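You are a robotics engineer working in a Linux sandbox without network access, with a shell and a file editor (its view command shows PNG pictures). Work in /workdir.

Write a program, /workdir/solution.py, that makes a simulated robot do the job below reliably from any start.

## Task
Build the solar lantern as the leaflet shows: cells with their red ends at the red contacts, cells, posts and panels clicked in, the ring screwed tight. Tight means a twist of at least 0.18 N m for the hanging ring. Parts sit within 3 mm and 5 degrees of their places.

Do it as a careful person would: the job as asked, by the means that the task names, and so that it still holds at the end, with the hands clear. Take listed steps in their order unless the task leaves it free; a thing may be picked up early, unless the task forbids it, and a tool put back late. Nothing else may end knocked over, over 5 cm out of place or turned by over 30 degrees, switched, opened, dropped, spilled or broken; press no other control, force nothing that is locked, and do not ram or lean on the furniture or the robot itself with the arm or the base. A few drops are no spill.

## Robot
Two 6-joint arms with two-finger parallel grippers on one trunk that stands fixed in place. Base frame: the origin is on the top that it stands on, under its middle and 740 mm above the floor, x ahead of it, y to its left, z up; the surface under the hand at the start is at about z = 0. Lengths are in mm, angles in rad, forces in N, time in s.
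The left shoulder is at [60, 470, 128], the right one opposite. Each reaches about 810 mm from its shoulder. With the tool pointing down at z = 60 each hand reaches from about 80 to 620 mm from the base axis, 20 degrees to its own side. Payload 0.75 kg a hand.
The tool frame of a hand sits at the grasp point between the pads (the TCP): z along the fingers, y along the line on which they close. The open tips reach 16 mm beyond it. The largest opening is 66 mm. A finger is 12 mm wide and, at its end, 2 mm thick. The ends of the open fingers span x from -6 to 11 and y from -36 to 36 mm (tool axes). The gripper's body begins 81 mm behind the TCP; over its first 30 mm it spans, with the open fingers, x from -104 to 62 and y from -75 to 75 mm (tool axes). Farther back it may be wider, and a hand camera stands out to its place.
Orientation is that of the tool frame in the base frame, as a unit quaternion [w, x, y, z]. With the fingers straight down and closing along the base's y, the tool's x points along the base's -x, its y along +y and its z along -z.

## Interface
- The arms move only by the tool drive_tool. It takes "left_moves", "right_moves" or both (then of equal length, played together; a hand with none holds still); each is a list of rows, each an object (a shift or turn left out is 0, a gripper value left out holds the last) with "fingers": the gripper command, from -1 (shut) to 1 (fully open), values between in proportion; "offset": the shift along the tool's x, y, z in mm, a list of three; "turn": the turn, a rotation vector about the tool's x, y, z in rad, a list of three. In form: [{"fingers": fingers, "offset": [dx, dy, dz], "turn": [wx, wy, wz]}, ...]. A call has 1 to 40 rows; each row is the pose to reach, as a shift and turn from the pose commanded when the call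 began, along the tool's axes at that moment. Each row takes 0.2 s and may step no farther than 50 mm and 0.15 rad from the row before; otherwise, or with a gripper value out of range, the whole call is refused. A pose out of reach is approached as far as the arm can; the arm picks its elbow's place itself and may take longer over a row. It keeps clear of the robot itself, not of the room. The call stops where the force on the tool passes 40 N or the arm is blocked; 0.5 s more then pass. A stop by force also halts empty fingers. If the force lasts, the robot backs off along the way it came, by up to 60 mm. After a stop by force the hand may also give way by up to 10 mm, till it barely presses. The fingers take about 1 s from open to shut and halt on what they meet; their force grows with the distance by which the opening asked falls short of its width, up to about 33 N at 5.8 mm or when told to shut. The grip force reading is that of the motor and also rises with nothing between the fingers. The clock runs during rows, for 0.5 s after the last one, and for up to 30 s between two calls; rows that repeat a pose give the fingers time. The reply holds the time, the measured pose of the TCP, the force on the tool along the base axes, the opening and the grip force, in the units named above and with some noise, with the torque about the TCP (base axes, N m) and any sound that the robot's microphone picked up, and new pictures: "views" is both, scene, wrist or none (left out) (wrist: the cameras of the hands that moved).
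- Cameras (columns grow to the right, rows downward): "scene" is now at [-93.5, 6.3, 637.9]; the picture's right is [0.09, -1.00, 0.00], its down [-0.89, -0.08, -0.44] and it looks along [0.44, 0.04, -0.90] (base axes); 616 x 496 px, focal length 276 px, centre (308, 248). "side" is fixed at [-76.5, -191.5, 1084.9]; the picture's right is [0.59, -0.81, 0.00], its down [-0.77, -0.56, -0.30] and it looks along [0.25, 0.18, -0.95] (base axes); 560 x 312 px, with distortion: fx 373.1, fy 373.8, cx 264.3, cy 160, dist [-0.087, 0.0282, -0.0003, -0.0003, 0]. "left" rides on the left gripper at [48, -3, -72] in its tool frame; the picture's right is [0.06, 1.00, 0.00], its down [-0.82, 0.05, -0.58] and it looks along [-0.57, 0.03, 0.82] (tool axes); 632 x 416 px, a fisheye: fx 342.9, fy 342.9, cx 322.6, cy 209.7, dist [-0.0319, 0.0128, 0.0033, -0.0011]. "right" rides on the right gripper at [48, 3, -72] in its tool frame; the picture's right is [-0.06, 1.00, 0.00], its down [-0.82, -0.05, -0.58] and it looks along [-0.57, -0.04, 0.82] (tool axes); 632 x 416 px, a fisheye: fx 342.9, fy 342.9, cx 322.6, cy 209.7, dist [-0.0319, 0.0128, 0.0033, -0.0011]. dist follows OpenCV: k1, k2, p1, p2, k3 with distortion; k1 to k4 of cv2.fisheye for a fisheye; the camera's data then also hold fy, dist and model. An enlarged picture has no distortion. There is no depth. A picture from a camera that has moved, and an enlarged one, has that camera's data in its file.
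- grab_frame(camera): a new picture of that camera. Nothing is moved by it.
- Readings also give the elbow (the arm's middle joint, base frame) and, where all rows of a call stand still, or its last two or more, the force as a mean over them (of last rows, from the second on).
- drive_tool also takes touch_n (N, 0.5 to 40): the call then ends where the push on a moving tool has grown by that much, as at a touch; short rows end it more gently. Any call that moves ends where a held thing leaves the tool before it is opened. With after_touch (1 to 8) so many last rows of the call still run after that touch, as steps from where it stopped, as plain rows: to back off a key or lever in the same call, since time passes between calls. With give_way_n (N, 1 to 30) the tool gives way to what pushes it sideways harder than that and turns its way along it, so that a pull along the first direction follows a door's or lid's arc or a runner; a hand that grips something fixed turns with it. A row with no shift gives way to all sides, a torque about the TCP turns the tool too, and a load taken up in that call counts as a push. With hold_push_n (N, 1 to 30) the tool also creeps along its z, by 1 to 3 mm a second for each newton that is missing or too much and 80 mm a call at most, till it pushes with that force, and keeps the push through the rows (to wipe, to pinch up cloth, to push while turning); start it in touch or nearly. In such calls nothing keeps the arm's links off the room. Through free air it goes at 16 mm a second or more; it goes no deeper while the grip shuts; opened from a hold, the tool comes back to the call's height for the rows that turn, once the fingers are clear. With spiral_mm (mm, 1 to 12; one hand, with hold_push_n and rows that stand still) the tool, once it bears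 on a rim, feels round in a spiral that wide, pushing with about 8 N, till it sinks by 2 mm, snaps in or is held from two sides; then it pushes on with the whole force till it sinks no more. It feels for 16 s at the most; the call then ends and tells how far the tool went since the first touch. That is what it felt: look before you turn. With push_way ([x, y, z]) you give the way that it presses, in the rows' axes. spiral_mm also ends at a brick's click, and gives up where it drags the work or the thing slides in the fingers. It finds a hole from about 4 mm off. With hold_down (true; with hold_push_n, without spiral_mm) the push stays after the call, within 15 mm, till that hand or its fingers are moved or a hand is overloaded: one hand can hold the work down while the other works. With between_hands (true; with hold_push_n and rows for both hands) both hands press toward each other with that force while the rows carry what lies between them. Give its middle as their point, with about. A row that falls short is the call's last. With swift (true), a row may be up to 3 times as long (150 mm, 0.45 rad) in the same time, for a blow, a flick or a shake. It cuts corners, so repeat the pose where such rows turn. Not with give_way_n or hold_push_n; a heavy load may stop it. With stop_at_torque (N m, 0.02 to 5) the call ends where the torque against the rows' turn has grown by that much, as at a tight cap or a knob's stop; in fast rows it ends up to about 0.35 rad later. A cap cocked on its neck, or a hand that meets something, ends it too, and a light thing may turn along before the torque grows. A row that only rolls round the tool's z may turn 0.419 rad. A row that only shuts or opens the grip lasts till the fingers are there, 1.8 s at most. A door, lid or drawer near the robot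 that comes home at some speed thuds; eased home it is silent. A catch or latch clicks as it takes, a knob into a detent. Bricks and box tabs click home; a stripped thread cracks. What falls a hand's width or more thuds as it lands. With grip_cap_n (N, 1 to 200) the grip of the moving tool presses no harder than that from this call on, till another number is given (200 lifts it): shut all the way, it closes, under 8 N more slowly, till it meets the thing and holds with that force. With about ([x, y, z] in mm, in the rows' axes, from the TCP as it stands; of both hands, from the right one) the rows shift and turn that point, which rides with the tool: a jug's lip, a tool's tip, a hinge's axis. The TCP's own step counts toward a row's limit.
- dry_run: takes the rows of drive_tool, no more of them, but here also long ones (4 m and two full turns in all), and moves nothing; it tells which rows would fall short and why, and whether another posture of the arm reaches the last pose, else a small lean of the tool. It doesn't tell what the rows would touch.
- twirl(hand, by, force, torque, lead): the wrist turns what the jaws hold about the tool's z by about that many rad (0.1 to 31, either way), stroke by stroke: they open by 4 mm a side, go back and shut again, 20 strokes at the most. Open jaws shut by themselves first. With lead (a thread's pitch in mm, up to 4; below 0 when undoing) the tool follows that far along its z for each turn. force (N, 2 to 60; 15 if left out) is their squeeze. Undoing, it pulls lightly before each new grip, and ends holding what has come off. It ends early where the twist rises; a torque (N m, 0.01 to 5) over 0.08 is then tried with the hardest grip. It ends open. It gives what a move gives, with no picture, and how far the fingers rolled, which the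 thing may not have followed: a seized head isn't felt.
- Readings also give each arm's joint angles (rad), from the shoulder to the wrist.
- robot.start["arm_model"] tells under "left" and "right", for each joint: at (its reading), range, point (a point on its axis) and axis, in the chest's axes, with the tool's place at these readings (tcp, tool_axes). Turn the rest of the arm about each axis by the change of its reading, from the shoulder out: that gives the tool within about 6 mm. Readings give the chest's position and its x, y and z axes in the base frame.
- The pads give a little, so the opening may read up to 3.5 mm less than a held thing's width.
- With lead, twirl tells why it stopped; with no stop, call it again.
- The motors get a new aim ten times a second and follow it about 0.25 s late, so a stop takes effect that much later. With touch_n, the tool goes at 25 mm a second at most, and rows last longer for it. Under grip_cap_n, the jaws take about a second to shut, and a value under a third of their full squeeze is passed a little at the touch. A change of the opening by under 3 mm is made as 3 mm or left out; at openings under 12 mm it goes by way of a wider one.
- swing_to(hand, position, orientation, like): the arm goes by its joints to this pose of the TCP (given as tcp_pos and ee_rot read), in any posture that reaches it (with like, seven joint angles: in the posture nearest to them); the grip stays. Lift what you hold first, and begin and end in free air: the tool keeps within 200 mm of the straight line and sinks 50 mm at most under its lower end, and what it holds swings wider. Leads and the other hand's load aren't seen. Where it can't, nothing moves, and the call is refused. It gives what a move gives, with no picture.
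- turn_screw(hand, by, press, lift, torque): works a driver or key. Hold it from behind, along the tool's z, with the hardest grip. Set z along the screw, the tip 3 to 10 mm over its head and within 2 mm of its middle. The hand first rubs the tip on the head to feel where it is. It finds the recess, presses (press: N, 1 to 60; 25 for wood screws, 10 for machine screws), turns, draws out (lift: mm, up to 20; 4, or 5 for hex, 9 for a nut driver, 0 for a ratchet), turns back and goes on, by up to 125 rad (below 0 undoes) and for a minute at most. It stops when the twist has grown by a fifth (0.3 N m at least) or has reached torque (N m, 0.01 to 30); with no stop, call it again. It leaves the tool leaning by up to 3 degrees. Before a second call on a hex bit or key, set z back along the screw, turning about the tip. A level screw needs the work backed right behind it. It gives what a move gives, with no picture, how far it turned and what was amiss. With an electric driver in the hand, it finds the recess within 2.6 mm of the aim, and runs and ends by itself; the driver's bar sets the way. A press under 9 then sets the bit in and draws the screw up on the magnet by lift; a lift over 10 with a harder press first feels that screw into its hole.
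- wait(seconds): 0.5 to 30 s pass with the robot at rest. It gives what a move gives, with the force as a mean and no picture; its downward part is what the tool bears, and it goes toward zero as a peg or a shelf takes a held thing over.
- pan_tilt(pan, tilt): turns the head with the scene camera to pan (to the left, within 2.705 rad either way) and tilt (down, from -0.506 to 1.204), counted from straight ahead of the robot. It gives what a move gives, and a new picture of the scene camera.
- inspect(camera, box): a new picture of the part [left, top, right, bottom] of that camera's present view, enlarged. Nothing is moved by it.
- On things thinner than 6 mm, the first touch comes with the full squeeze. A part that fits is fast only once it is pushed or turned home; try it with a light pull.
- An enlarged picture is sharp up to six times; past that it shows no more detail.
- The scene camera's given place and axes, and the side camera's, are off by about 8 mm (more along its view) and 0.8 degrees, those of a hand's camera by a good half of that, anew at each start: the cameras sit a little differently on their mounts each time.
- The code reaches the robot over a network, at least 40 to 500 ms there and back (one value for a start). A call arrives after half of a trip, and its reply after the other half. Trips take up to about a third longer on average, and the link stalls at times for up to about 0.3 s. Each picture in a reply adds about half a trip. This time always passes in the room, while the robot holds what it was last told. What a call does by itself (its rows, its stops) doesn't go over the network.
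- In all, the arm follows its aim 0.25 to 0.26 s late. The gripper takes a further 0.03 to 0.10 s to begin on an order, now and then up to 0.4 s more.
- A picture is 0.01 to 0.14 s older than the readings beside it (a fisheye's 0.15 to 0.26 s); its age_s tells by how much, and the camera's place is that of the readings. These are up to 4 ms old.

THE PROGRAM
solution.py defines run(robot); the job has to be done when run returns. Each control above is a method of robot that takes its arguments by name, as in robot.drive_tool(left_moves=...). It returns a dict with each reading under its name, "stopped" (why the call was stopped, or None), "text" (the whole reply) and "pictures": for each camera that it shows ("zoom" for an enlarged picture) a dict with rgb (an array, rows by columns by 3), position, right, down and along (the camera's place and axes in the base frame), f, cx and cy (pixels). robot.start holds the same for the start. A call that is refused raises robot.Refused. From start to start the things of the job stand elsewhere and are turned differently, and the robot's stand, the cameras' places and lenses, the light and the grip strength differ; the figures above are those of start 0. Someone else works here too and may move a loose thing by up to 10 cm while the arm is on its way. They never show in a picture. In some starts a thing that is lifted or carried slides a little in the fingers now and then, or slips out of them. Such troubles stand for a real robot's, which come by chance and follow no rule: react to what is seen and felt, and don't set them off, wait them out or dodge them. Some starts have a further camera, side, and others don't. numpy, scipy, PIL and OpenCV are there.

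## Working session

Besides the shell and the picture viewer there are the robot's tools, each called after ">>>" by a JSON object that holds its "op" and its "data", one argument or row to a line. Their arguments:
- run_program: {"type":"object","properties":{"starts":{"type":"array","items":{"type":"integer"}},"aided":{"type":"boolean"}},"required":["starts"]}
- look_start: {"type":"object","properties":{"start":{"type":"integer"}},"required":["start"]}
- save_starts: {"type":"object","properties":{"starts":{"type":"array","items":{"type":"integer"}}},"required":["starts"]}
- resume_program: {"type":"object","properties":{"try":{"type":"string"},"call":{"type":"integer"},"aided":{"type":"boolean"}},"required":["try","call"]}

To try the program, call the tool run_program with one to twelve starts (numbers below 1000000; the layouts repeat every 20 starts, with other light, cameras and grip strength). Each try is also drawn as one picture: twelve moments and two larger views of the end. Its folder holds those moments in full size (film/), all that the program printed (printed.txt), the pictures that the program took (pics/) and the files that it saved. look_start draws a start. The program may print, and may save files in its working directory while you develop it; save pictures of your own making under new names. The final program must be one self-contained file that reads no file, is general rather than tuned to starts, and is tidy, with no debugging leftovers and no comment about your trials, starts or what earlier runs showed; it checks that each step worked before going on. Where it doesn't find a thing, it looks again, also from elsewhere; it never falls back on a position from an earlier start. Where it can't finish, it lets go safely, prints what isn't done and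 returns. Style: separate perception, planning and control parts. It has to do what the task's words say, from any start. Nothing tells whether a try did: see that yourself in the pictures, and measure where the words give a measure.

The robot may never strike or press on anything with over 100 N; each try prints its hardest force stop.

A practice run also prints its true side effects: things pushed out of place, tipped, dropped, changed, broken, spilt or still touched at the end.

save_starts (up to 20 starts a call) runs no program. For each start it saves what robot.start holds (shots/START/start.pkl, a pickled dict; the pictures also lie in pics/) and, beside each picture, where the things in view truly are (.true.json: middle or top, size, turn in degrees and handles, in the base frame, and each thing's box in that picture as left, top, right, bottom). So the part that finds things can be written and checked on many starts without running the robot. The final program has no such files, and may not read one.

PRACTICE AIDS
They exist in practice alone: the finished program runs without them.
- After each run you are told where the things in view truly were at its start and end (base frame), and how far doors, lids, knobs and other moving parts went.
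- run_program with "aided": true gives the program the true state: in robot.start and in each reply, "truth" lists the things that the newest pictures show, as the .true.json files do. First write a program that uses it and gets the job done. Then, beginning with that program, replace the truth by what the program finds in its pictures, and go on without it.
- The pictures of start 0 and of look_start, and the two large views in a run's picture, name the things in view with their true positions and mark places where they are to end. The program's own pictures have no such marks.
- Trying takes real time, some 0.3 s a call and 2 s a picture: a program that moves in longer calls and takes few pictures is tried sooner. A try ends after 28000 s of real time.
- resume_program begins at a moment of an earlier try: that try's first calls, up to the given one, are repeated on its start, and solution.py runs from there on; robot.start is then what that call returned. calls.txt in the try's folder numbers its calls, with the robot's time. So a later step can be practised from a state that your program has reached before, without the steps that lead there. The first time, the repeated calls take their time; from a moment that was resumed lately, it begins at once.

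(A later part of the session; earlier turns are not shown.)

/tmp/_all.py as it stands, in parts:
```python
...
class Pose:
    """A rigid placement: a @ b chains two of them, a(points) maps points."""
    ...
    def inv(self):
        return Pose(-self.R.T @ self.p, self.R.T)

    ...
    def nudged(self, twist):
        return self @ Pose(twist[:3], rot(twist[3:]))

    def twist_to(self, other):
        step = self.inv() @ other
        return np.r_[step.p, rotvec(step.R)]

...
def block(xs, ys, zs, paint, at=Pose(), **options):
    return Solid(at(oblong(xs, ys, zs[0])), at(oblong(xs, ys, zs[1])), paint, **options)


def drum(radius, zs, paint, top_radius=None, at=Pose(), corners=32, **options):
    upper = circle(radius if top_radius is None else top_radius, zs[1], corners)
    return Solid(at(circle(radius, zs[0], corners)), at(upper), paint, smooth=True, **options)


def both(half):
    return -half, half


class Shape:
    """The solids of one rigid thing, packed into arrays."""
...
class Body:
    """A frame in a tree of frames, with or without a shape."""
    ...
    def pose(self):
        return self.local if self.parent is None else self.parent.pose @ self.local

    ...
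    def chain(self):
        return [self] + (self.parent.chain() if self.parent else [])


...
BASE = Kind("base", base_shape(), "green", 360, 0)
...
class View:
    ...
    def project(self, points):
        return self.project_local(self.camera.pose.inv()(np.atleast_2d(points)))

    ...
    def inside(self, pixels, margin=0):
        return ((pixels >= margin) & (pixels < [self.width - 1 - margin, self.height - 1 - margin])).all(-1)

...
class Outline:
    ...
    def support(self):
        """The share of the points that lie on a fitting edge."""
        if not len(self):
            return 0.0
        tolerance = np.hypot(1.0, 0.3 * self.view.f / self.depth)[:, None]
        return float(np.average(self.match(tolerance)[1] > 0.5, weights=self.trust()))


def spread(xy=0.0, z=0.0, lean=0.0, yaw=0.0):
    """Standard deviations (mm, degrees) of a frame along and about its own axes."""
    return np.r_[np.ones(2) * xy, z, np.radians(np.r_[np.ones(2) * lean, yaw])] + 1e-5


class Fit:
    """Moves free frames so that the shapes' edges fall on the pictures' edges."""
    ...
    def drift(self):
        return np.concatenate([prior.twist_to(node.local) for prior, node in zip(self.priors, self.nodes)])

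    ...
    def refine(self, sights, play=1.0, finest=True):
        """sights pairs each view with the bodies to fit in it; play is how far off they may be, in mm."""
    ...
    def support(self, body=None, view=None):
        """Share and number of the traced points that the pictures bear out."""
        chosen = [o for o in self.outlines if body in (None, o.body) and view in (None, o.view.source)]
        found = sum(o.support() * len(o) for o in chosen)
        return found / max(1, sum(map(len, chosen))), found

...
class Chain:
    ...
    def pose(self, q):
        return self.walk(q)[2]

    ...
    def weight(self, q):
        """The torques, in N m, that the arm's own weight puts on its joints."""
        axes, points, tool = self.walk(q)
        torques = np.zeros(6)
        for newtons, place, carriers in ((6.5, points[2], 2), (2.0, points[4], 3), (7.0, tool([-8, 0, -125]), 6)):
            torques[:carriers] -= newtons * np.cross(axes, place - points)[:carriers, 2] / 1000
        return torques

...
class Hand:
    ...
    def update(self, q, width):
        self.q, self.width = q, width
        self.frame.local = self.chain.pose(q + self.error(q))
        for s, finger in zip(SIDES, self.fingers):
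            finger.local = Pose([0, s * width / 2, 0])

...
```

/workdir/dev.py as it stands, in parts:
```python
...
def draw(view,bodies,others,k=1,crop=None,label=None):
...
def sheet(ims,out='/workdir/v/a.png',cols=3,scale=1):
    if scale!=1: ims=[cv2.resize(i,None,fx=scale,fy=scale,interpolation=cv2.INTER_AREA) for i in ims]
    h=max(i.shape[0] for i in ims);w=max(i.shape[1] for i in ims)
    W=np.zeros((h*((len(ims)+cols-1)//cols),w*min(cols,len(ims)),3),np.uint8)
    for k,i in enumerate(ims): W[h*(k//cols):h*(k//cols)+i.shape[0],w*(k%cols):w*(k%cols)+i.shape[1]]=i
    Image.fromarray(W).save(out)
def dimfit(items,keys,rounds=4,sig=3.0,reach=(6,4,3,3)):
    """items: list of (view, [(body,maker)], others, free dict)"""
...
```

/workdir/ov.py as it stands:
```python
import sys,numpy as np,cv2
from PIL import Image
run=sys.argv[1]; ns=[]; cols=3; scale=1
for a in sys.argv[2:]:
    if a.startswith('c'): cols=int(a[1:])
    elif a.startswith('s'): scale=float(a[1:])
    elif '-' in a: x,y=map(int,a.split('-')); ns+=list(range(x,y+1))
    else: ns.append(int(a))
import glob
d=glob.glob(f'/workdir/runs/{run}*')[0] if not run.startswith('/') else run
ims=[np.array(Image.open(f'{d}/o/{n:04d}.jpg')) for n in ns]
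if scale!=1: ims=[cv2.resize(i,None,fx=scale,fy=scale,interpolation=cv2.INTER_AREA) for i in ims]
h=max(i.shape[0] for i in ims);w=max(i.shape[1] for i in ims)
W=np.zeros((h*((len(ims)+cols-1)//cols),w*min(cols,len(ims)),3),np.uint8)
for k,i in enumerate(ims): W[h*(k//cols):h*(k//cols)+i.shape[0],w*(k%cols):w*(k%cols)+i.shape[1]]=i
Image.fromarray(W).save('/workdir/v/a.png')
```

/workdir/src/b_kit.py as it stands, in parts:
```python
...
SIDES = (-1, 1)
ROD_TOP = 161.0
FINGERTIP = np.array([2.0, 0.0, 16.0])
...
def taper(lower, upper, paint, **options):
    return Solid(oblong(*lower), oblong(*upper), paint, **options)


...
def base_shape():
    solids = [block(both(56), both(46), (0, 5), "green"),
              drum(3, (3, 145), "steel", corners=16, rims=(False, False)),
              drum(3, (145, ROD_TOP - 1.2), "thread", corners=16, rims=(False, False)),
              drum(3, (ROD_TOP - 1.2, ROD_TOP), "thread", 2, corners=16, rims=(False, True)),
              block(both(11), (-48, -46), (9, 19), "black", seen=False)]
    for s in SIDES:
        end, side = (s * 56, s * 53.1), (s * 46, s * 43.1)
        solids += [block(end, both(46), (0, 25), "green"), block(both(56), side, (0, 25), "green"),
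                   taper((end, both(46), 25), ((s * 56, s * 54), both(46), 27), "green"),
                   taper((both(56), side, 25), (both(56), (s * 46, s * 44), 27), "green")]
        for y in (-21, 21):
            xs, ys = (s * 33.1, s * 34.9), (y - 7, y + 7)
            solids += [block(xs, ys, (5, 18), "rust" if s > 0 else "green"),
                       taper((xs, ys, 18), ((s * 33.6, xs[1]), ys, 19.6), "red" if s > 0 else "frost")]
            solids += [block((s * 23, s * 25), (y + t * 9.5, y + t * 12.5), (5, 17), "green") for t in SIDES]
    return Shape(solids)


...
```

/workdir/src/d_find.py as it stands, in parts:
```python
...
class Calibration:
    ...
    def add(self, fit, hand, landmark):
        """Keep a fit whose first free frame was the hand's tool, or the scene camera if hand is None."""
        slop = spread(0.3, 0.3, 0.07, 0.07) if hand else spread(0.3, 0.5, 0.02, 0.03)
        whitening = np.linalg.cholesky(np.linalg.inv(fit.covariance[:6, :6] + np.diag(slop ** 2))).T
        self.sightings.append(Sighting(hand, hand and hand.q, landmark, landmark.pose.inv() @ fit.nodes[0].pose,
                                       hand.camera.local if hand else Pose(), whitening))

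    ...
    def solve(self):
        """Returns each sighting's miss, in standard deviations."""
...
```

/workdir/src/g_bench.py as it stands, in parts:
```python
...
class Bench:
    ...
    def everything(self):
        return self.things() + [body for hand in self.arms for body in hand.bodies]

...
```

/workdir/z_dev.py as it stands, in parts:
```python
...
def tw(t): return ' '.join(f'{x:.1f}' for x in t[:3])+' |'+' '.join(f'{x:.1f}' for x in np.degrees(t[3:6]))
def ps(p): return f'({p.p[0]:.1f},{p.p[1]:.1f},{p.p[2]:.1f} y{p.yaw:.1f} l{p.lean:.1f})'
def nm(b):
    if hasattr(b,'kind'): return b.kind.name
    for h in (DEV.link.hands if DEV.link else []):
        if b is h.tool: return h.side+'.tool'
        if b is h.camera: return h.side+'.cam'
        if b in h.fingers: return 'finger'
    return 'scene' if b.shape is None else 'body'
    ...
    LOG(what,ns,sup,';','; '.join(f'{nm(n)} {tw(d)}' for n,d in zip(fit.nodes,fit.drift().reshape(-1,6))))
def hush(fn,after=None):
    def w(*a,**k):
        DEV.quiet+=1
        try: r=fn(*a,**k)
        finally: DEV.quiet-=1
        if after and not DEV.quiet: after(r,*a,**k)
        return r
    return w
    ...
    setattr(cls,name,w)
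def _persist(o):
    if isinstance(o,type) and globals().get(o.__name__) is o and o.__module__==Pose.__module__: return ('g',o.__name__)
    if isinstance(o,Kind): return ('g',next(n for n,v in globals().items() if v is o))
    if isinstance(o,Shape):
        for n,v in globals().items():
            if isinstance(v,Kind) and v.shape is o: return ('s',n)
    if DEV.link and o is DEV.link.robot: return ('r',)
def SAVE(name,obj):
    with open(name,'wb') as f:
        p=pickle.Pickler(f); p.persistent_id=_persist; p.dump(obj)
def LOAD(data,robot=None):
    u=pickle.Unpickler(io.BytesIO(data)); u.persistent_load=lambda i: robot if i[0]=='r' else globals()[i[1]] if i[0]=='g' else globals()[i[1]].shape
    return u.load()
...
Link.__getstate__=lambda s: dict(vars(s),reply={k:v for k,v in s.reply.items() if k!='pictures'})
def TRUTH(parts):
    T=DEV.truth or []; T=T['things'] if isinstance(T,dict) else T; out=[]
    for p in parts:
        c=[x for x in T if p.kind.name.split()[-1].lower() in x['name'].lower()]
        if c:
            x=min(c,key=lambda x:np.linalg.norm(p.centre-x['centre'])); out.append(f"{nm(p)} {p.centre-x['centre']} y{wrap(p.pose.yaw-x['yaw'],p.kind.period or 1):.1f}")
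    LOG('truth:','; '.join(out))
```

```bash
cd /workdir && for s in 25 31; do grep -E "skip|truth|real" runs/010_start$s/log.txt | tr '\n' ';'; echo; grep -B1 -E "travel Room \(340|truth" runs/010_start$s/log.txt | tail -5| cut -c1-300; done; cat >> dev.py <<'E'
exec(open('/workdir/z_dev.py').read().split('def hush')[0]); _z=open('/workdir/z_dev.py').read(); exec(_z[_z.index('def _persist'):_z.index('def TRUTH')])
def LOG(*a): print(*a)
E
cat > t_cal.py <<'E'
exec(open('/workdir/dev.py').read())
b,DATA,T=LOAD(open(f'runs/010_start{sys.argv[1]}/bench.pkl','rb').read())
C=b.calibration
for v in C.values[:30].reshape(2,15): print(np.degrees(v[:6]),v[6:9]*1000,tw(v[9:]))
print([ps(p.pose) for p in b.parts])
for d in DATA:
    h=d['hand']
    if not h: continue
    h.tool.local=Pose(); h.update(d['q'],66); L=d['landmark']; L0=L.local; out=[]
    for v in (d['zoom'],d['whole']):
        f=Fit({L:spread(10,10,2,2)},b.everything()).refine([(v,[L])],3.0); out.append(tw(f.drift())+f' s{f.support()[0]:.2f}'); L.local=L0
    print(h.side[0],nm(L),d['look'],d['way'].astype(int),'   '.join(out))
E
python3 t_cal.py 31
```

```text
[34 58s] skip 0 -20 280;[34 58s] skip 0 -35 250;[45 77s] skip -150 -15 290;[105 185s] skip 0 -20 280;[105 185s] skip 0 -35 250;[116 206s] skip -150 -15 290;[157 288s] skip 0 -20 160;[163 300s] skip 180 10 170;[171 314s] truth: deck [0.68 0.5  0.02] y-0.7; base [ 4.34 -1.37  0.5 ] y-0.3;[171 314s] real 229.55940675735474;
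--
[168 307s] [0.72 0.46 1.29 1.34 0.66 1.31 0.56 0.5  1.69 1.23 0.25 0.92 1.   1.07 4.6  0.74 1.   1.04 0.75 0.6  0.81 0.93 0.64 0.69 0.74 0.66 1.35 0.45 0.67 0.69 0.93]
[168 307s] > travel Room (340.0,-423.0,240.0 y-170.5 l180.0)
[169 314s] < travel None miss 0.2 0.4 -0.8 |0.0 0.0 0.1
[171 314s] truth: deck [0.68 0.5  0.02] y-0.7; base [ 4.34 -1.37  0.5 ] y-0.3
[35 72s] skip 0 -20 280;[35 72s] skip 0 -35 250;[46 95s] skip -150 -15 290;[106 225s] skip 0 -20 280;[106 225s] skip 0 -35 250;[117 250s] skip -150 -15 290;[158 347s] skip 0 -20 160;[164 361s] skip 180 10 170;[174 382s] skip 0 -20 160;[194 420s] truth: deck [ 1.9  -0.44  0.02] y0.1; roof [ 1.71 -1.14  2.27] y0.1; base [ 2.7  -1.36  0.5 ] y0.4;[194 420s] real 273.2475950717926;
--
[190 414s] [0.93 0.67 1.15 1.69 0.54 0.36 0.76 1.45 1.42 1.13 1.59 1.55 0.96 1.61 1.05 3.82 1.47 1.67 1.61 1.84 1.13 2.48 1.45 2.17 1.1  1.55 1.   2.11 1.28 1.29 0.9  0.68 1.12 0.86 1.2  1.29]
[190 414s] > travel Room (340.0,-422.9,240.0 y-170.5 l180.0)
[191 420s] < travel None miss 1.1 0.5 -0.9 |0.0 0.1 -0.2
[194 420s] truth: deck [ 1.9  -0.44  0.02] y0.1; roof [ 1.71 -1.14  2.27] y0.1; base [ 2.7  -1.36  0.5 ] y0.4
[-1.19  0.2   0.08  2.49  0.14 -2.36] [ 0.13 -0.79  1.46] 0.3 3.9 -1.8 |0.1 -0.0 0.1
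[-0.1   0.23 -0.04 -0.5  -0.18 -1.93] [0.69 0.09 2.85] 4.1 -2.0 -3.1 |0.3 -0.1 -0.1
['(106.9,-210.4,8.0 y-89.9 l0.0)', '(231.7,-211.1,8.0 y-89.9 l0.0)', '(217.7,-16.5,0.0 y-99.6 l0.0)']
l base (180, 0, 320) [ 1  1 -1  1  1 -1] 0.5 0.2 -0.2 |-0.0 -0.3 0.1 s0.82   0.7 -0.3 -0.0 |-0.0 -0.5 -0.0 s0.80
l base (150, 25, 300) [-1 -1  1  1 -1 -1] -0.1 -0.3 -0.1 |-0.0 0.1 0.0 s0.79   0.2 -0.7 -0.9 |-0.1 -0.3 -0.0 s0.73
l base (110, 0, 290) [ 1  1 -1 -1  1 -1] 0.1 0.2 -0.0 |0.0 0.0 -0.0 s0.68   0.7 -1.0 -1.4 |-2.5 -2.5 -0.0 s0.85
l base (60, -15, 290) [ 1 -1  1 -1 -1 -1] 0.2 0.1 -0.1 |-0.1 0.0 0.0 s0.77   -0.4 0.3 0.3 |0.2 0.1 0.0 s0.81
l base (-60, -20, 280) [-1 -1  1  1 -1  1] -0.0 -0.3 -0.4 |-0.2 -0.2 -0.0 s0.75   0.1 -0.4 0.2 |-0.5 -0.4 0.0 s0.80
l base (-110, 10, 250) [ 1  1  1 -1  1 -1] 0.4 0.0 0.4 |-0.3 -0.1 -0.0 s0.83   0.2 0.2 -0.7 |-0.3 0.0 -0.0 s0.86
l base (180, 35, 200) [-1 -1  1  1 -1 -1] 0.1 -0.4 0.7 |-0.1 0.1 -0.1 s0.87   0.1 -0.4 0.3 |-0.1 0.1 -0.1 s0.82
l base (130, 30, 170) [-1  1 -1  1  1 -1] 0.4 -0.4 -0.2 |-0.1 -0.1 -0.1 s0.78   0.7 -0.3 -0.4 |-0.1 -0.2 -0.1 s0.80
l base (-130, 30, 170) [ 1  1  1 -1  1  1] 0.2 -0.3 0.7 |-0.3 0.1 0.0 s0.87   0.2 -0.5 0.3 |-0.4 0.2 0.0 s0.86
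l base (90, 20, 180) [-1  1  1  1 -1 -1] 0.3 -0.1 -0.1 |-0.2 -0.2 0.1 s0.88   -0.1 -0.1 -0.7 |-0.1 -0.0 0.1 s0.82
l base (-90, 20, 180) [ 1  1  1 -1 -1  1] 0.2 -0.4 0.6 |-0.4 -0.1 -0.0 s0.87   0.0 -0.4 -0.2 |-0.4 -0.0 -0.1 s0.86
l base (-20, -50, 200) [-1  1  1  1 -1 -1] -0.3 -0.4 -0.3 |0.1 0.0 -0.0 s0.80   -0.4 -0.5 -0.9 |0.1 0.0 -0.0 s0.86
l base (180, 0, 320) [ 1  1 -1 -1  1 -1] 0.1 0.8 -0.7 |0.4 -0.6 0.1 s0.64   0.8 0.4 -1.0 |0.8 -1.7 0.1 s0.76
r base (180, 0, 320) [ 1  1 -1  1  1 -1] 0.8 0.4 0.1 |-0.1 -0.1 -0.1 s0.76   0.6 0.3 -0.2 |-0.3 -0.1 -0.1 s0.75
r base (150, 25, 300) [ 1 -1  1 -1 -1  1] -0.4 -0.2 1.3 |-0.1 -0.1 0.1 s0.90   0.1 0.1 0.6 |-0.3 -0.4 0.1 s0.82
r base (110, 0, 290) [-1  1 -1  1  1  1] 0.0 -0.0 0.4 |-0.3 -0.1 -0.0 s0.73   -0.1 0.1 -0.6 |0.1 0.2 -0.1 s0.85
r base (60, -15, 290) [-1 -1  1  1 -1  1] 0.6 0.0 0.0 |-0.3 -0.1 -0.0 s0.71   0.7 -0.2 0.5 |-0.4 -0.0 -0.0 s0.78
r base (-60, -20, 280) [ 1 -1  1 -1 -1 -1] 0.1 0.2 0.5 |-0.1 -0.1 -0.0 s0.78   -0.3 0.1 0.8 |-0.2 -0.3 -0.0 s0.83
r base (-110, 10, 250) [-1  1  1  1  1  1] -0.3 -0.6 -0.7 |-0.6 0.3 -0.1 s0.74   -0.1 -0.1 -1.5 |0.3 -0.2 -0.2 s0.73
r base (180, 35, 200) [ 1 -1  1 -1 -1  1] 0.2 -0.6 0.6 |-0.0 -0.2 -0.0 s0.83   0.3 -0.7 0.3 |-0.1 -0.3 -0.1 s0.79
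r base (130, 30, 170) [ 1  1 -1 -1  1  1] -0.8 -0.2 0.1 |0.1 0.2 0.4 s0.82   -1.0 -0.1 -0.0 |0.2 0.2 0.3 s0.85
r base (-130, 30, 170) [-1  1  1  1 -1 -1] 0.2 -0.9 -0.2 |-0.1 -0.0 0.0 s0.85   0.2 -0.5 -1.0 |0.3 -0.3 0.0 s0.73
r base (90, 20, 180) [ 1  1  1 -1 -1  1] 0.0 -0.3 0.7 |-0.2 -0.1 0.0 s0.83   0.2 -0.5 0.3 |-0.3 -0.1 0.0 s0.87
r base (-90, 20, 180) [-1  1  1  1 -1 -1] 0.1 -0.4 -0.1 |-0.2 0.0 -0.1 s0.86   0.1 -0.2 -0.9 |0.2 -0.0 -0.1 s0.77
r base (-20, -50, 200) [ 1  1  1 -1 -1  1] -0.3 -1.5 0.8 |-0.1 0.0 0.0 s0.74   -0.2 -1.5 0.4 |-0.1 -0.1 0.0 s0.74
r base (180, 0, 320) [-1  1 -1  1  1  1] 0.1 0.5 0.1 |-0.1 0.0 -0.0 s0.76   -0.0 0.7 -0.6 |-0.1 0.0 0.0 s0.75
r deck (90, 0, 200) [ 1 -1  1  1 -1  1] -0.1 -0.4 -0.0 |-0.4 0.1 0.0 s0.97   0.3 -0.6 -0.3 |-0.3 0.1 0.0 s0.98
r deck (-90, 0, 170) [-1  1  1 -1 -1 -1] -0.3 -0.6 0.0 |-0.1 0.1 0.0 s0.96   -0.1 -0.6 -0.4 |-0.3 0.2 -0.0 s0.97
r deck (-150, -15, 220) [ 1  1 -1 -1  1  1] -0.2 0.3 -0.0 |-0.2 -0.0 0.0 s0.98   -0.5 0.6 0.1 |-0.2 0.1 0.0 s1.00
r roof (90, 0, 200) [-1 -1  1  1 -1  1] 0.3 -0.1 -0.7 |-0.2 -0.1 -0.0 s0.70   0.4 -0.4 -0.7 |-0.3 -0.1 -0.1 s0.76
r roof (-90, 0, 170) [-1  1  1 -1 -1 -1] -0.2 -0.1 -0.6 |-0.1 0.0 0.0 s0.57   0.0 0.0 -0.7 |0.1 0.0 0.0 s0.47
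r roof (180, 10, 170) [ 1 -1  1  1 -1  1] -0.1 -0.1 -0.8 |0.3 0.1 0.0 s0.66   0.4 -0.3 -0.6 |-0.1 -0.2 0.1 s0.68
r roof (-150, -15, 220) [ 1  1 -1 -1  1 -1] 0.2 -0.2 -0.9 |-0.2 0.1 -0.0 s0.69   0.0 0.2 -0.5 |-0.2 0.1 -0.0 s0.98
```

```bash
cd /workdir && cat > t_tip.py <<'E'
exec(open('/workdir/dev.py').read())
ims=[]
for st in (25,31):
  b,DATA,T=LOAD(open(f'runs/010_start{st}/bench.pkl','rb').read())
  for d in DATA[:26]:
    h=d['hand']
    if not h or d['landmark'].kind is not BASE: continue
    h.tool.local=Pose(); h.update(d['q'],66); L=d['landmark']; v=d['zoom']
    Fit({h.tool:spread(1,1,.1,.1)},b.everything()).refine([(v,[L])],1.0)
    p=v.project(L.pose([0,0,157]))[0]
    if not v.inside(p,30): continue
    a=draw(v,[L],b.everything(),4,(p[0]-30,p[1]-30,p[0]+30,p[1]+30)); ims.append(a)
sheet(ims[:32],cols=8)
E
python3 t_tip.py; python3 ov.py 010_start25 1-3; cp v/a.png v/b.png; python3 t_tip.py
```

```text
(no output)
```

View /workdir/v/a.png

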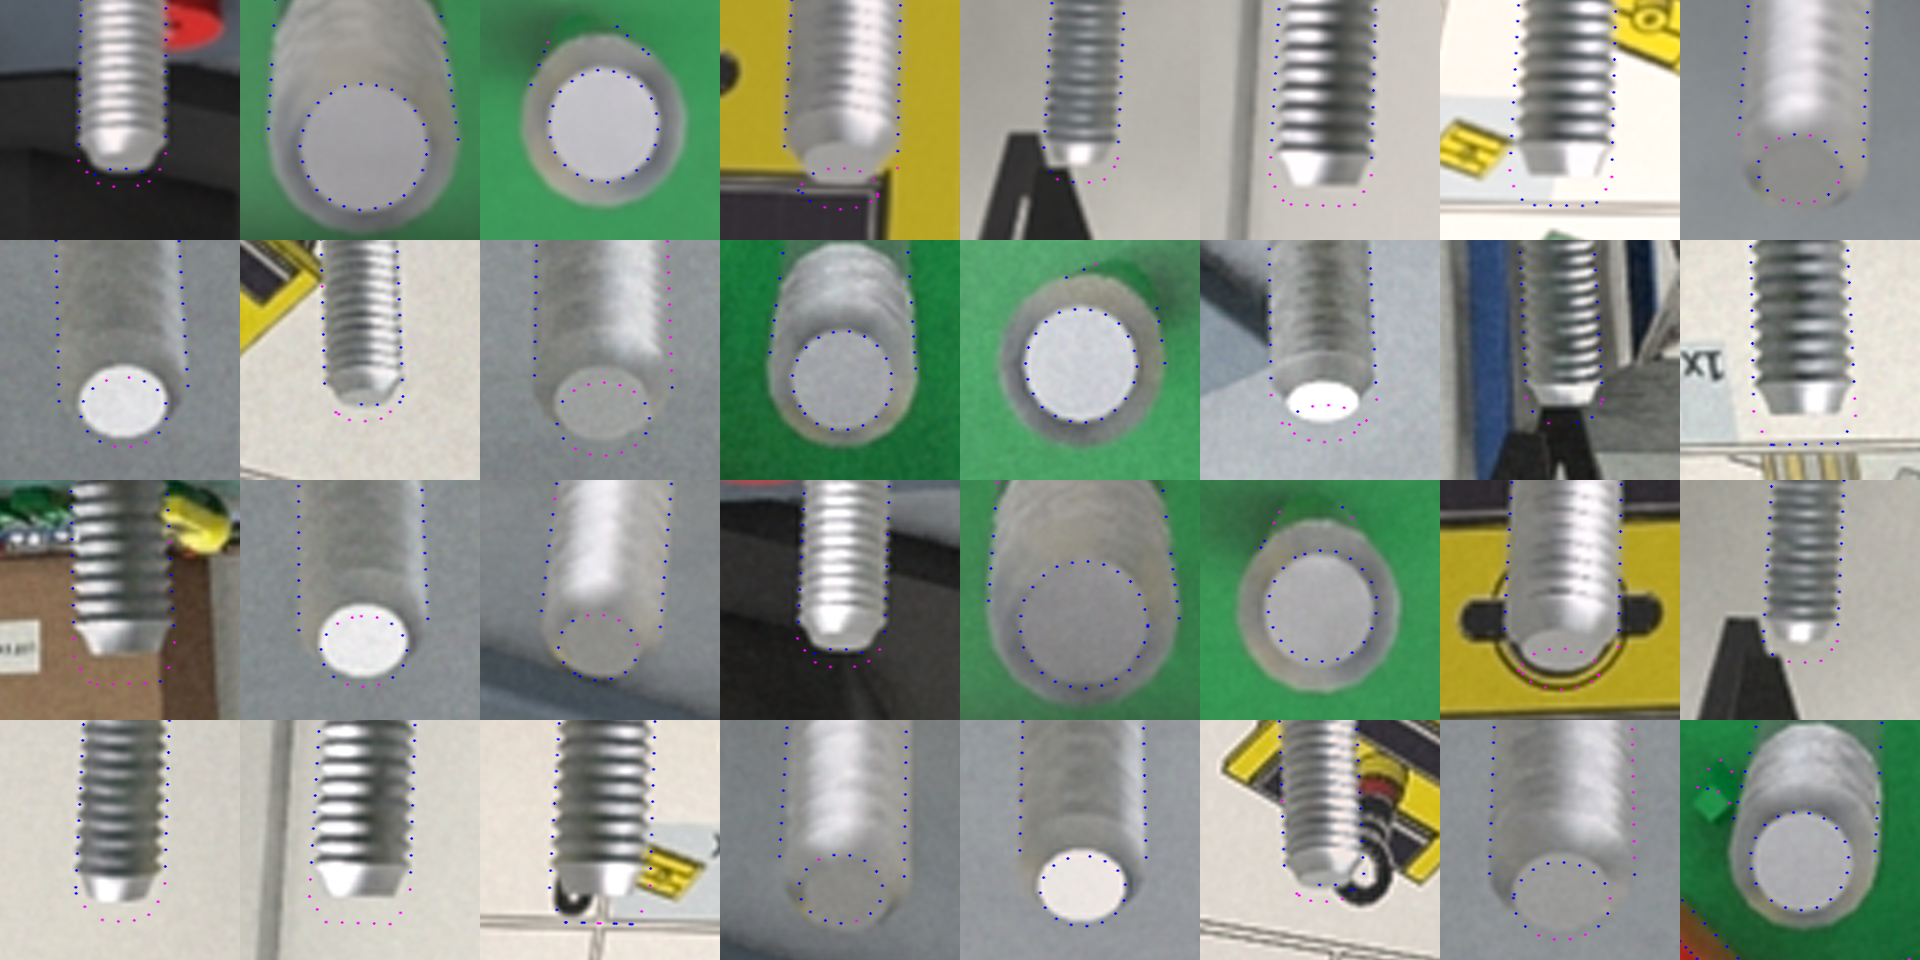

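View /workdir/v/b.png

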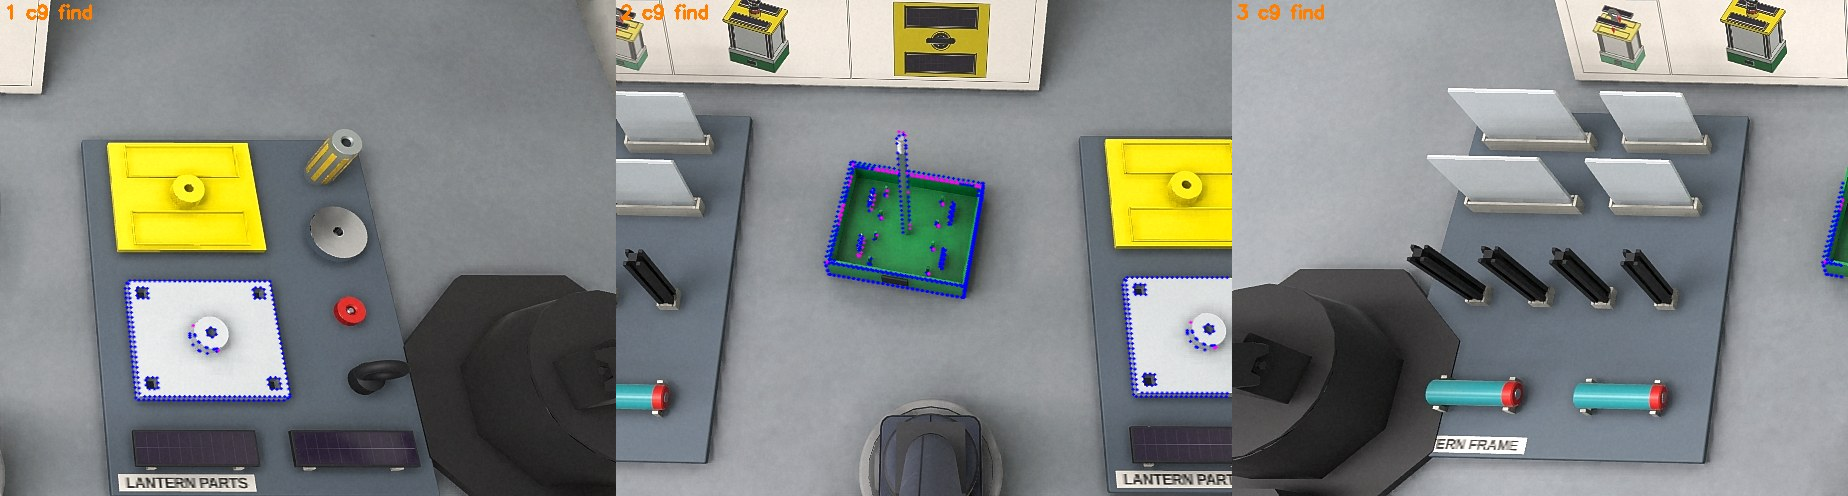

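```bash
cd /workdir && sed -i 's/^ROD_TOP = 161.0/ROD_TOP = 160.0/' src/b_kit.py && cat > t_dim.py <<'E'
exec(open('/workdir/dev.py').read())
D=dict(X=56,Y=46,H=27,t=2.9,top=2,ch=2,F=5,cx0=33.1,cx1=34.9,cy=21,cw=7,cz=18,cz1=19.6,cxt=33.6,px0=23,px1=25,py0=9.5,py1=12.5,pz=17,rod=160,rr=3,z0=0)
def mk():
    d=type('d',(),D)
    solids=[block(both(d.X),both(d.Y),(d.z0,d.F),"green"),drum(d.rr,(3,145),"steel",corners=16,rims=(False,False)),drum(d.rr,(145,d.rod-1.2),"thread",corners=16,rims=(False,False)),
      drum(d.rr,(d.rod-1.2,d.rod),"thread",2,corners=16,rims=(False,True)),block(both(11),(-48,-46),(9,19),"black",seen=False)]
    for s in SIDES:
        end,side=(s*d.X,s*(d.X-d.t)),(s*d.Y,s*(d.Y-d.t))
        solids+=[block(end,both(d.Y),(d.z0,d.H-d.ch),"green"),block(both(d.X),side,(d.z0,d.H-d.ch),"green"),
          taper((end,both(d.Y),d.H-d.ch),((s*d.X,s*(d.X-d.top)),both(d.Y),d.H),"green"),taper((both(d.X),side,d.H-d.ch),(both(d.X),(s*d.Y,s*(d.Y-d.top)),d.H),"green")]
        for y in(-d.cy,d.cy):
            xs,ys=(s*d.cx0,s*d.cx1),(y-d.cw,y+d.cw)
            solids+=[block(xs,ys,(d.F,d.cz),"rust" if s>0 else "green"),taper((xs,ys,d.cz),((s*d.cxt,xs[1]),ys,d.cz1),"red" if s>0 else "frost")]
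            solids+=[block((s*d.px0,s*d.px1),(y+t*d.py0,y+t*d.py1),(d.F,d.pz),"green") for t in SIDES]
    return Shape(solids)
sets=[LOAD(open(f'runs/010_start{st}/bench.pkl','rb').read()) for st in (25,31)]
def recal(b,DATA):
    C=b.calibration; C.sightings=[]
    for d in DATA:
        h=d['hand']; node=h.tool if h else b.scene.body
        if h: h.update(d['q'],66)
        L0=node.local
        Fit({node:spread(1.5,1.5,.2,.2)},b.everything()).refine([(d['zoom'],[d['landmark']])],1.5)
        f=Fit({node:spread(30,30,5,5)},b.everything()).refine([(d['zoom'],[d['landmark']])],.5); C.add(f,h,d['landmark']); node.local=L0
    r=C.solve(); print(r,np.sqrt((r**2).mean()),[ps(p.pose) for p in b.parts])
for rep in range(2):
    items=[]
    for b,DATA,T in sets:
        b.base.shape=mk(); recal(b,DATA)
        for d in DATA:
            h=d['hand']
            if h and d['landmark'].kind is BASE:
                h.update(d['q'],66); B=Body(None,h.camera.pose.inv()@b.base.pose); cam=Body(None,h.camera.pose); B=Body(b.base.shape,b.base.pose)
                v=copy.copy(d['zoom']); v.camera=cam; v.source=v
                items.append((v,[(B,mk)],[Body(f.shape,f.pose) for f in h.fingers],{B:spread(.5,.5,.1,.1)}))
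    dimfit(items,list(D),rounds=3,sig=1.0,reach=(4,3,3))
E
time python3 t_dim.py
```

```text
[1.27 1.25 0.65 1.45 0.53 0.66 1.75 1.18 0.3  0.87 1.03 1.08 4.24 0.72 0.97 0.93 0.73 0.61 1.06 0.82 0.61 0.65 0.72 0.7  1.41 0.53 0.63 0.68 0.88 0.45 0.28] 1.176365976330466 ['(105.7,-209.5,8.0 y-90.7 l0.0)', '(201.3,19.5,0.0 y-101.3 l0.0)']
[1.63 0.47 0.38 0.55 1.45 1.3  1.07 1.59 1.48 1.04 1.56 1.02 3.69 1.6  1.6  1.44 1.85 1.17 1.54 1.33 2.13 1.12 1.47 1.11 2.16 1.38 1.15 0.91 0.68 1.11 0.87 1.26 1.32 0.96 0.64 1.13] 1.4294319590485922 ['(106.9,-210.4,8.0 y-89.9 l0.0)', '(231.7,-211.1,8.0 y-89.9 l0.0)', '(217.7,-16.5,0.0 y-99.6 l0.0)']
X=55.97(0.03), Y=45.98(0.02), H=27.25(0.11), t=3.10(0.01), top=2.11(0.01), ch=1.41(0.02), F=5.19(0.13), cx0=33.21(0.02), cx1=34.81(0.02), cy=21.00(0.01), cw=7.01(0.01), cz=18.23(0.12), cz1=19.40(0.12), cxt=33.75(0.02), px0=22.99(0.02), px1=25.02(0.02), py0=9.54(0.02), py1=12.48(0.02), pz=17.10(0.12), rod=159.77(0.08), rr=3.00(0.01), z0=0.14(0.12)
[1.56 1.45 0.46 1.59 0.53 0.38 1.72 1.13 0.31 0.91 0.99 1.12 4.2  0.92 0.9  0.95 0.65 0.63 0.98 0.57 0.51 0.54 0.67 0.83 1.8  1.13 0.57 0.64 0.79 0.54 0.28] 1.2094603962872594 ['(105.7,-209.5,8.0 y-90.7 l0.0)', '(201.3,19.5,0.0 y-101.3 l0.0)']
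[1.68 0.61 0.64 0.55 1.29 1.48 1.1  1.6  1.37 1.01 1.19 1.19 3.63 2.15 1.54 1.55 1.81 1.15 1.23 1.16 2.17 1.23 1.34 1.27 2.28 1.8  1.1  0.92 0.67 1.03 0.81 1.25 1.23 0.95 0.66 1.15] 1.4466269170953399 ['(106.9,-210.4,8.0 y-89.8 l0.0)', '(231.7,-211.1,8.0 y-89.8 l0.0)', '(217.6,-16.4,0.0 y-99.6 l0.0)']
X=55.97(0.03), Y=45.98(0.02), H=27.39(0.11), t=3.11(0.01), top=2.11(0.01), ch=1.40(0.02), F=5.33(0.13), cx0=33.20(0.02), cx1=34.80(0.02), cy=21.00(0.01), cw=7.01(0.01), cz=18.37(0.12), cz1=19.54(0.12), cxt=33.75(0.02), px0=22.99(0.02), px1=25.02(0.02), py0=9.54(0.02), py1=12.48(0.02), pz=17.24(0.12), rod=159.87(0.08), rr=3.00(0.01), z0=0.29(0.12)
real	2m19.517s
user	3m6.407s
sys	0m2.439s
```

```bash
cd /workdir && python3 - <<'E'
s=open('src/b_kit.py').read()
s=s.replace("""end, side = (s * 56, s * 53.1), (s * 46, s * 43.1)
        solids += [block(end, both(46), (0, 25), "green"), block(both(56), side, (0, 25), "green"),
                   taper((end, both(46), 25), ((s * 56, s * 54), both(46), 27), "green"),
                   taper((both(56), side, 25), (both(56), (s * 46, s * 44), 27), "green")]""","""end, side = (s * 56, s * 52.9), (s * 46, s * 42.9)
        solids += [block(end, both(46), (0, 25.7), "green"), block(both(56), side, (0, 25.7), "green"),
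                   taper((end, both(46), 25.7), ((s * 56, s * 53.9), both(46), 27.1), "green"),
                   taper((both(56), side, 25.7), (both(56), (s * 46, s * 43.9), 27.1), "green")]""")
s=s.replace("(s * 33.1, s * 34.9)","(s * 33.2, s * 34.8)").replace("((s * 33.6, xs[1]), ys, 19.6)","((s * 33.75, xs[1]), ys, 19.2)")
open('src/b_kit.py','w').write(s)
E
cat > t_mod.py <<'E'
exec(open('/workdir/dev.py').read())
def adj(p): # twist in frame p -> twist in the parent
    K=np.cross(np.eye(3),p.p); return np.block([[p.R,K@p.R],[np.zeros((3,3)),p.R]])
for st in (25,31):
  b,DATA,T=LOAD(open(f'runs/010_start{st}/bench.pkl','rb').read())
  if not os.path.exists(f'/tmp/obs{st}.pkl'):
    obs=[]
    for d in DATA:
        h=d['hand']
        if not h: continue
        h.update(d['q'],66); L=d['landmark']; L0=L.local
        Fit({L:spread(1.5,1.5,.2,.2)},b.everything()).refine([(d['zoom'],[L])],1.5)
        f=Fit({L:spread(30,30,5,5)},b.everything()).refine([(d['zoom'],[L])],.5)
        obs.append((h.side,d['q'],d['way'],b.parts.index(L),h.camera.pose.inv()@L.pose,f.covariance,f.support()[0])); L.local=L0
    SAVE(f'/tmp/obs{st}.pkl',obs)
  obs=LOAD(open(f'/tmp/obs{st}.pkl','rb').read())
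  for h in b.link.hands:
    O=[o for o in obs if o[0]==h.side and o[6]>.5]; Ls=sorted({o[3] for o in O}); M0=h.camera.local
    def run(way=0,grav=0,gear=0,flex=1,foc=0,allflex=0):
        sc=np.r_[np.radians([.01,3,3,3,3,3]),np.array([1e-7,.003,.003,.01*allflex+1e-7,.01,.01*allflex+1e-7])*flex+1e-8,spread(.3,.5,.5,.5),np.ones(6)*(way*.004+1e-8),np.ones(6)*(grav*.004+1e-8),np.ones(6)*(gear*.005+1e-8),foc*.005+1e-8,np.tile([20,20,.1],len(Ls))]
        def res(x,raw=False):
            v=x*sc; out=[]
            for _,q,w,li,rel,cov,_ in O:
                tau=h.chain.weight(q); e=h.offsets+v[:6]+v[6:12]*tau+v[18:24]*w+v[24:30]*np.tanh(tau/.05)+v[30:36]*(q-h.chain.zero)
                cam=h.chain.pose(q+e)@M0.nudged(v[12:18]); a=v[37+3*Ls.index(li):][:3]; L=b.parts[li].pose.nudged([a[0],a[1],0,0,0,a[2]])
                t=L.twist_to(cam@Pose(rel.p*(1+v[36]),rel.R))
                out.append(t if raw else np.linalg.cholesky(np.linalg.inv(cov+np.diag(spread(.2,.3,.15,.07)**2))).T@t)
            return np.array(out) if raw else np.r_[np.concatenate(out),x]
        r=least_squares(res,np.zeros(len(sc)),loss='soft_l1',f_scale=2,max_nfev=12); t=res(r.x,True); v=r.x*sc
        print(st,h.side,dict(way=way,grav=grav,gear=gear,flex=flex,foc=foc,af=allflex),f'cost {r.cost:.0f}',tw(np.sqrt((t**2).mean(0))*1),*[n+str(v[i:i+6]*1000) for n,i,k in(('way',18,way),('grav',24,grav),('gear',30,gear),('flex',6,allflex)) if k],f'{v[36]*1000:.1f}' if foc else '')
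    run(); run(flex=0); run(way=1); run(grav=1); run(gear=1); run(foc=1); run(allflex=1)
E
time python3 t_mod.py | sed "s/'//g"
```

```text
25 left {way: 0, grav: 0, gear: 0, flex: 1, foc: 0, af: 0} cost 39 0.2 0.3 0.3 |0.2 0.2 0.1 
25 left {way: 0, grav: 0, gear: 0, flex: 0, foc: 0, af: 0} cost 39 0.3 0.3 0.3 |0.2 0.2 0.1 
25 left {way: 1, grav: 0, gear: 0, flex: 1, foc: 0, af: 0} cost 34 0.2 0.2 0.2 |0.2 0.2 0.1 way[-0.94 -0.16 -0.12 -0.96  0.09 -0.41] 
25 left {way: 0, grav: 1, gear: 0, flex: 1, foc: 0, af: 0} cost 37 0.2 0.3 0.3 |0.2 0.2 0.1 grav[ 0.   -0.02  0.    0.73  0.04 -0.8 ] 
25 left {way: 0, grav: 0, gear: 1, flex: 1, foc: 0, af: 0} cost 37 0.2 0.3 0.2 |0.2 0.2 0.1 gear[-0.29 -1.07  1.4  -0.89  0.44 -0.14] 
25 left {way: 0, grav: 0, gear: 0, flex: 1, foc: 1, af: 0} cost 39 0.2 0.3 0.3 |0.2 0.2 0.1 -0.4
25 left {way: 0, grav: 0, gear: 0, flex: 1, foc: 0, af: 1} cost 37 0.2 0.3 0.2 |0.2 0.2 0.1 flex[ 0.    0.36  1.26  6.2  -0.72 -0.21] 
25 right {way: 0, grav: 0, gear: 0, flex: 1, foc: 0, af: 0} cost 33 0.2 0.2 0.3 |0.1 0.2 0.0 
25 right {way: 0, grav: 0, gear: 0, flex: 0, foc: 0, af: 0} cost 35 0.3 0.2 0.3 |0.1 0.2 0.0 
25 right {way: 1, grav: 0, gear: 0, flex: 1, foc: 0, af: 0} cost 29 0.2 0.2 0.3 |0.1 0.2 0.0 way[-0.08 -0.46 -0.34 -0.37 -0.23 -0.07] 
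25 right {way: 0, grav: 1, gear: 0, flex: 1, foc: 0, af: 0} cost 32 0.2 0.2 0.3 |0.1 0.2 0.0 grav[-0.    0.01  0.02 -0.19 -0.09 -0.13] 
25 right {way: 0, grav: 0, gear: 1, flex: 1, foc: 0, af: 0} cost 31 0.2 0.2 0.2 |0.1 0.1 0.1 gear[-1.   -2.13 -0.76 -0.24 -1.03 -0.08] 
25 right {way: 0, grav: 0, gear: 0, flex: 1, foc: 1, af: 0} cost 31 0.2 0.2 0.2 |0.1 0.1 0.0 1.5
25 right {way: 0, grav: 0, gear: 0, flex: 1, foc: 0, af: 1} cost 33 0.2 0.2 0.3 |0.1 0.2 0.0 flex[ 0.   -0.11  0.14  0.95  4.92 -0.03] 
31 left {way: 0, grav: 0, gear: 0, flex: 1, foc: 0, af: 0} cost 43 0.2 0.2 0.3 |0.3 0.2 0.1 
31 left {way: 0, grav: 0, gear: 0, flex: 0, foc: 0, af: 0} cost 43 0.2 0.2 0.3 |0.3 0.2 0.1 
31 left {way: 1, grav: 0, gear: 0, flex: 1, foc: 0, af: 0} cost 38 0.2 0.2 0.3 |0.3 0.2 0.1 way[ 0.42  0.1   0.26 -0.39  0.19  0.25] 
31 left {way: 0, grav: 1, gear: 0, flex: 1, foc: 0, af: 0} cost 42 0.2 0.2 0.3 |0.3 0.2 0.1 grav[ 0.    0.   -0.    0.27 -0.22  0.92] 
31 left {way: 0, grav: 0, gear: 1, flex: 1, foc: 0, af: 0} cost 42 0.2 0.2 0.3 |0.3 0.2 0.1 gear[1.57 1.29 1.17 0.14 0.64 0.09] 
31 left {way: 0, grav: 0, gear: 0, flex: 1, foc: 1, af: 0} cost 42 0.2 0.2 0.3 |0.3 0.2 0.1 -1.4
31 left {way: 0, grav: 0, gear: 0, flex: 1, foc: 0, af: 1} cost 43 0.2 0.2 0.3 |0.3 0.2 0.1 flex[ 0.   -0.1  -1.14 -0.47  0.34  0.3 ] 
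31 right {way: 0, grav: 0, gear: 0, flex: 1, foc: 0, af: 0} cost 73 0.3 0.2 0.4 |0.3 0.2 0.1 
31 right {way: 0, grav: 0, gear: 0, flex: 0, foc: 0, af: 0} cost 76 0.3 0.2 0.4 |0.3 0.2 0.1 
31 right {way: 1, grav: 0, gear: 0, flex: 1, foc: 0, af: 0} cost 72 0.3 0.2 0.4 |0.3 0.2 0.1 way[-0.12 -0.02  0.24 -0.03  0.22  0.1 ] 
31 right {way: 0, grav: 1, gear: 0, flex: 1, foc: 0, af: 0} cost 73 0.3 0.2 0.4 |0.3 0.2 0.1 grav[ 0.    0.01 -0.    0.13 -0.29  0.43] 
31 right {way: 0, grav: 0, gear: 1, flex: 1, foc: 0, af: 0} cost 66 0.2 0.2 0.4 |0.3 0.2 0.1 gear[-2.53 -0.65  0.27 -0.3  -1.54  0.18] 
31 right {way: 0, grav: 0, gear: 0, flex: 1, foc: 1, af: 0} cost 72 0.3 0.2 0.4 |0.3 0.2 0.1 1.9
31 right {way: 0, grav: 0, gear: 0, flex: 1, foc: 0, af: 1} cost 72 0.2 0.2 0.4 |0.3 0.2 0.1 flex[-0.    0.86 -0.42  4.02  4.39  0.15] 
real	1m12.789s
user	1m41.836s
sys	0m1.102s
```

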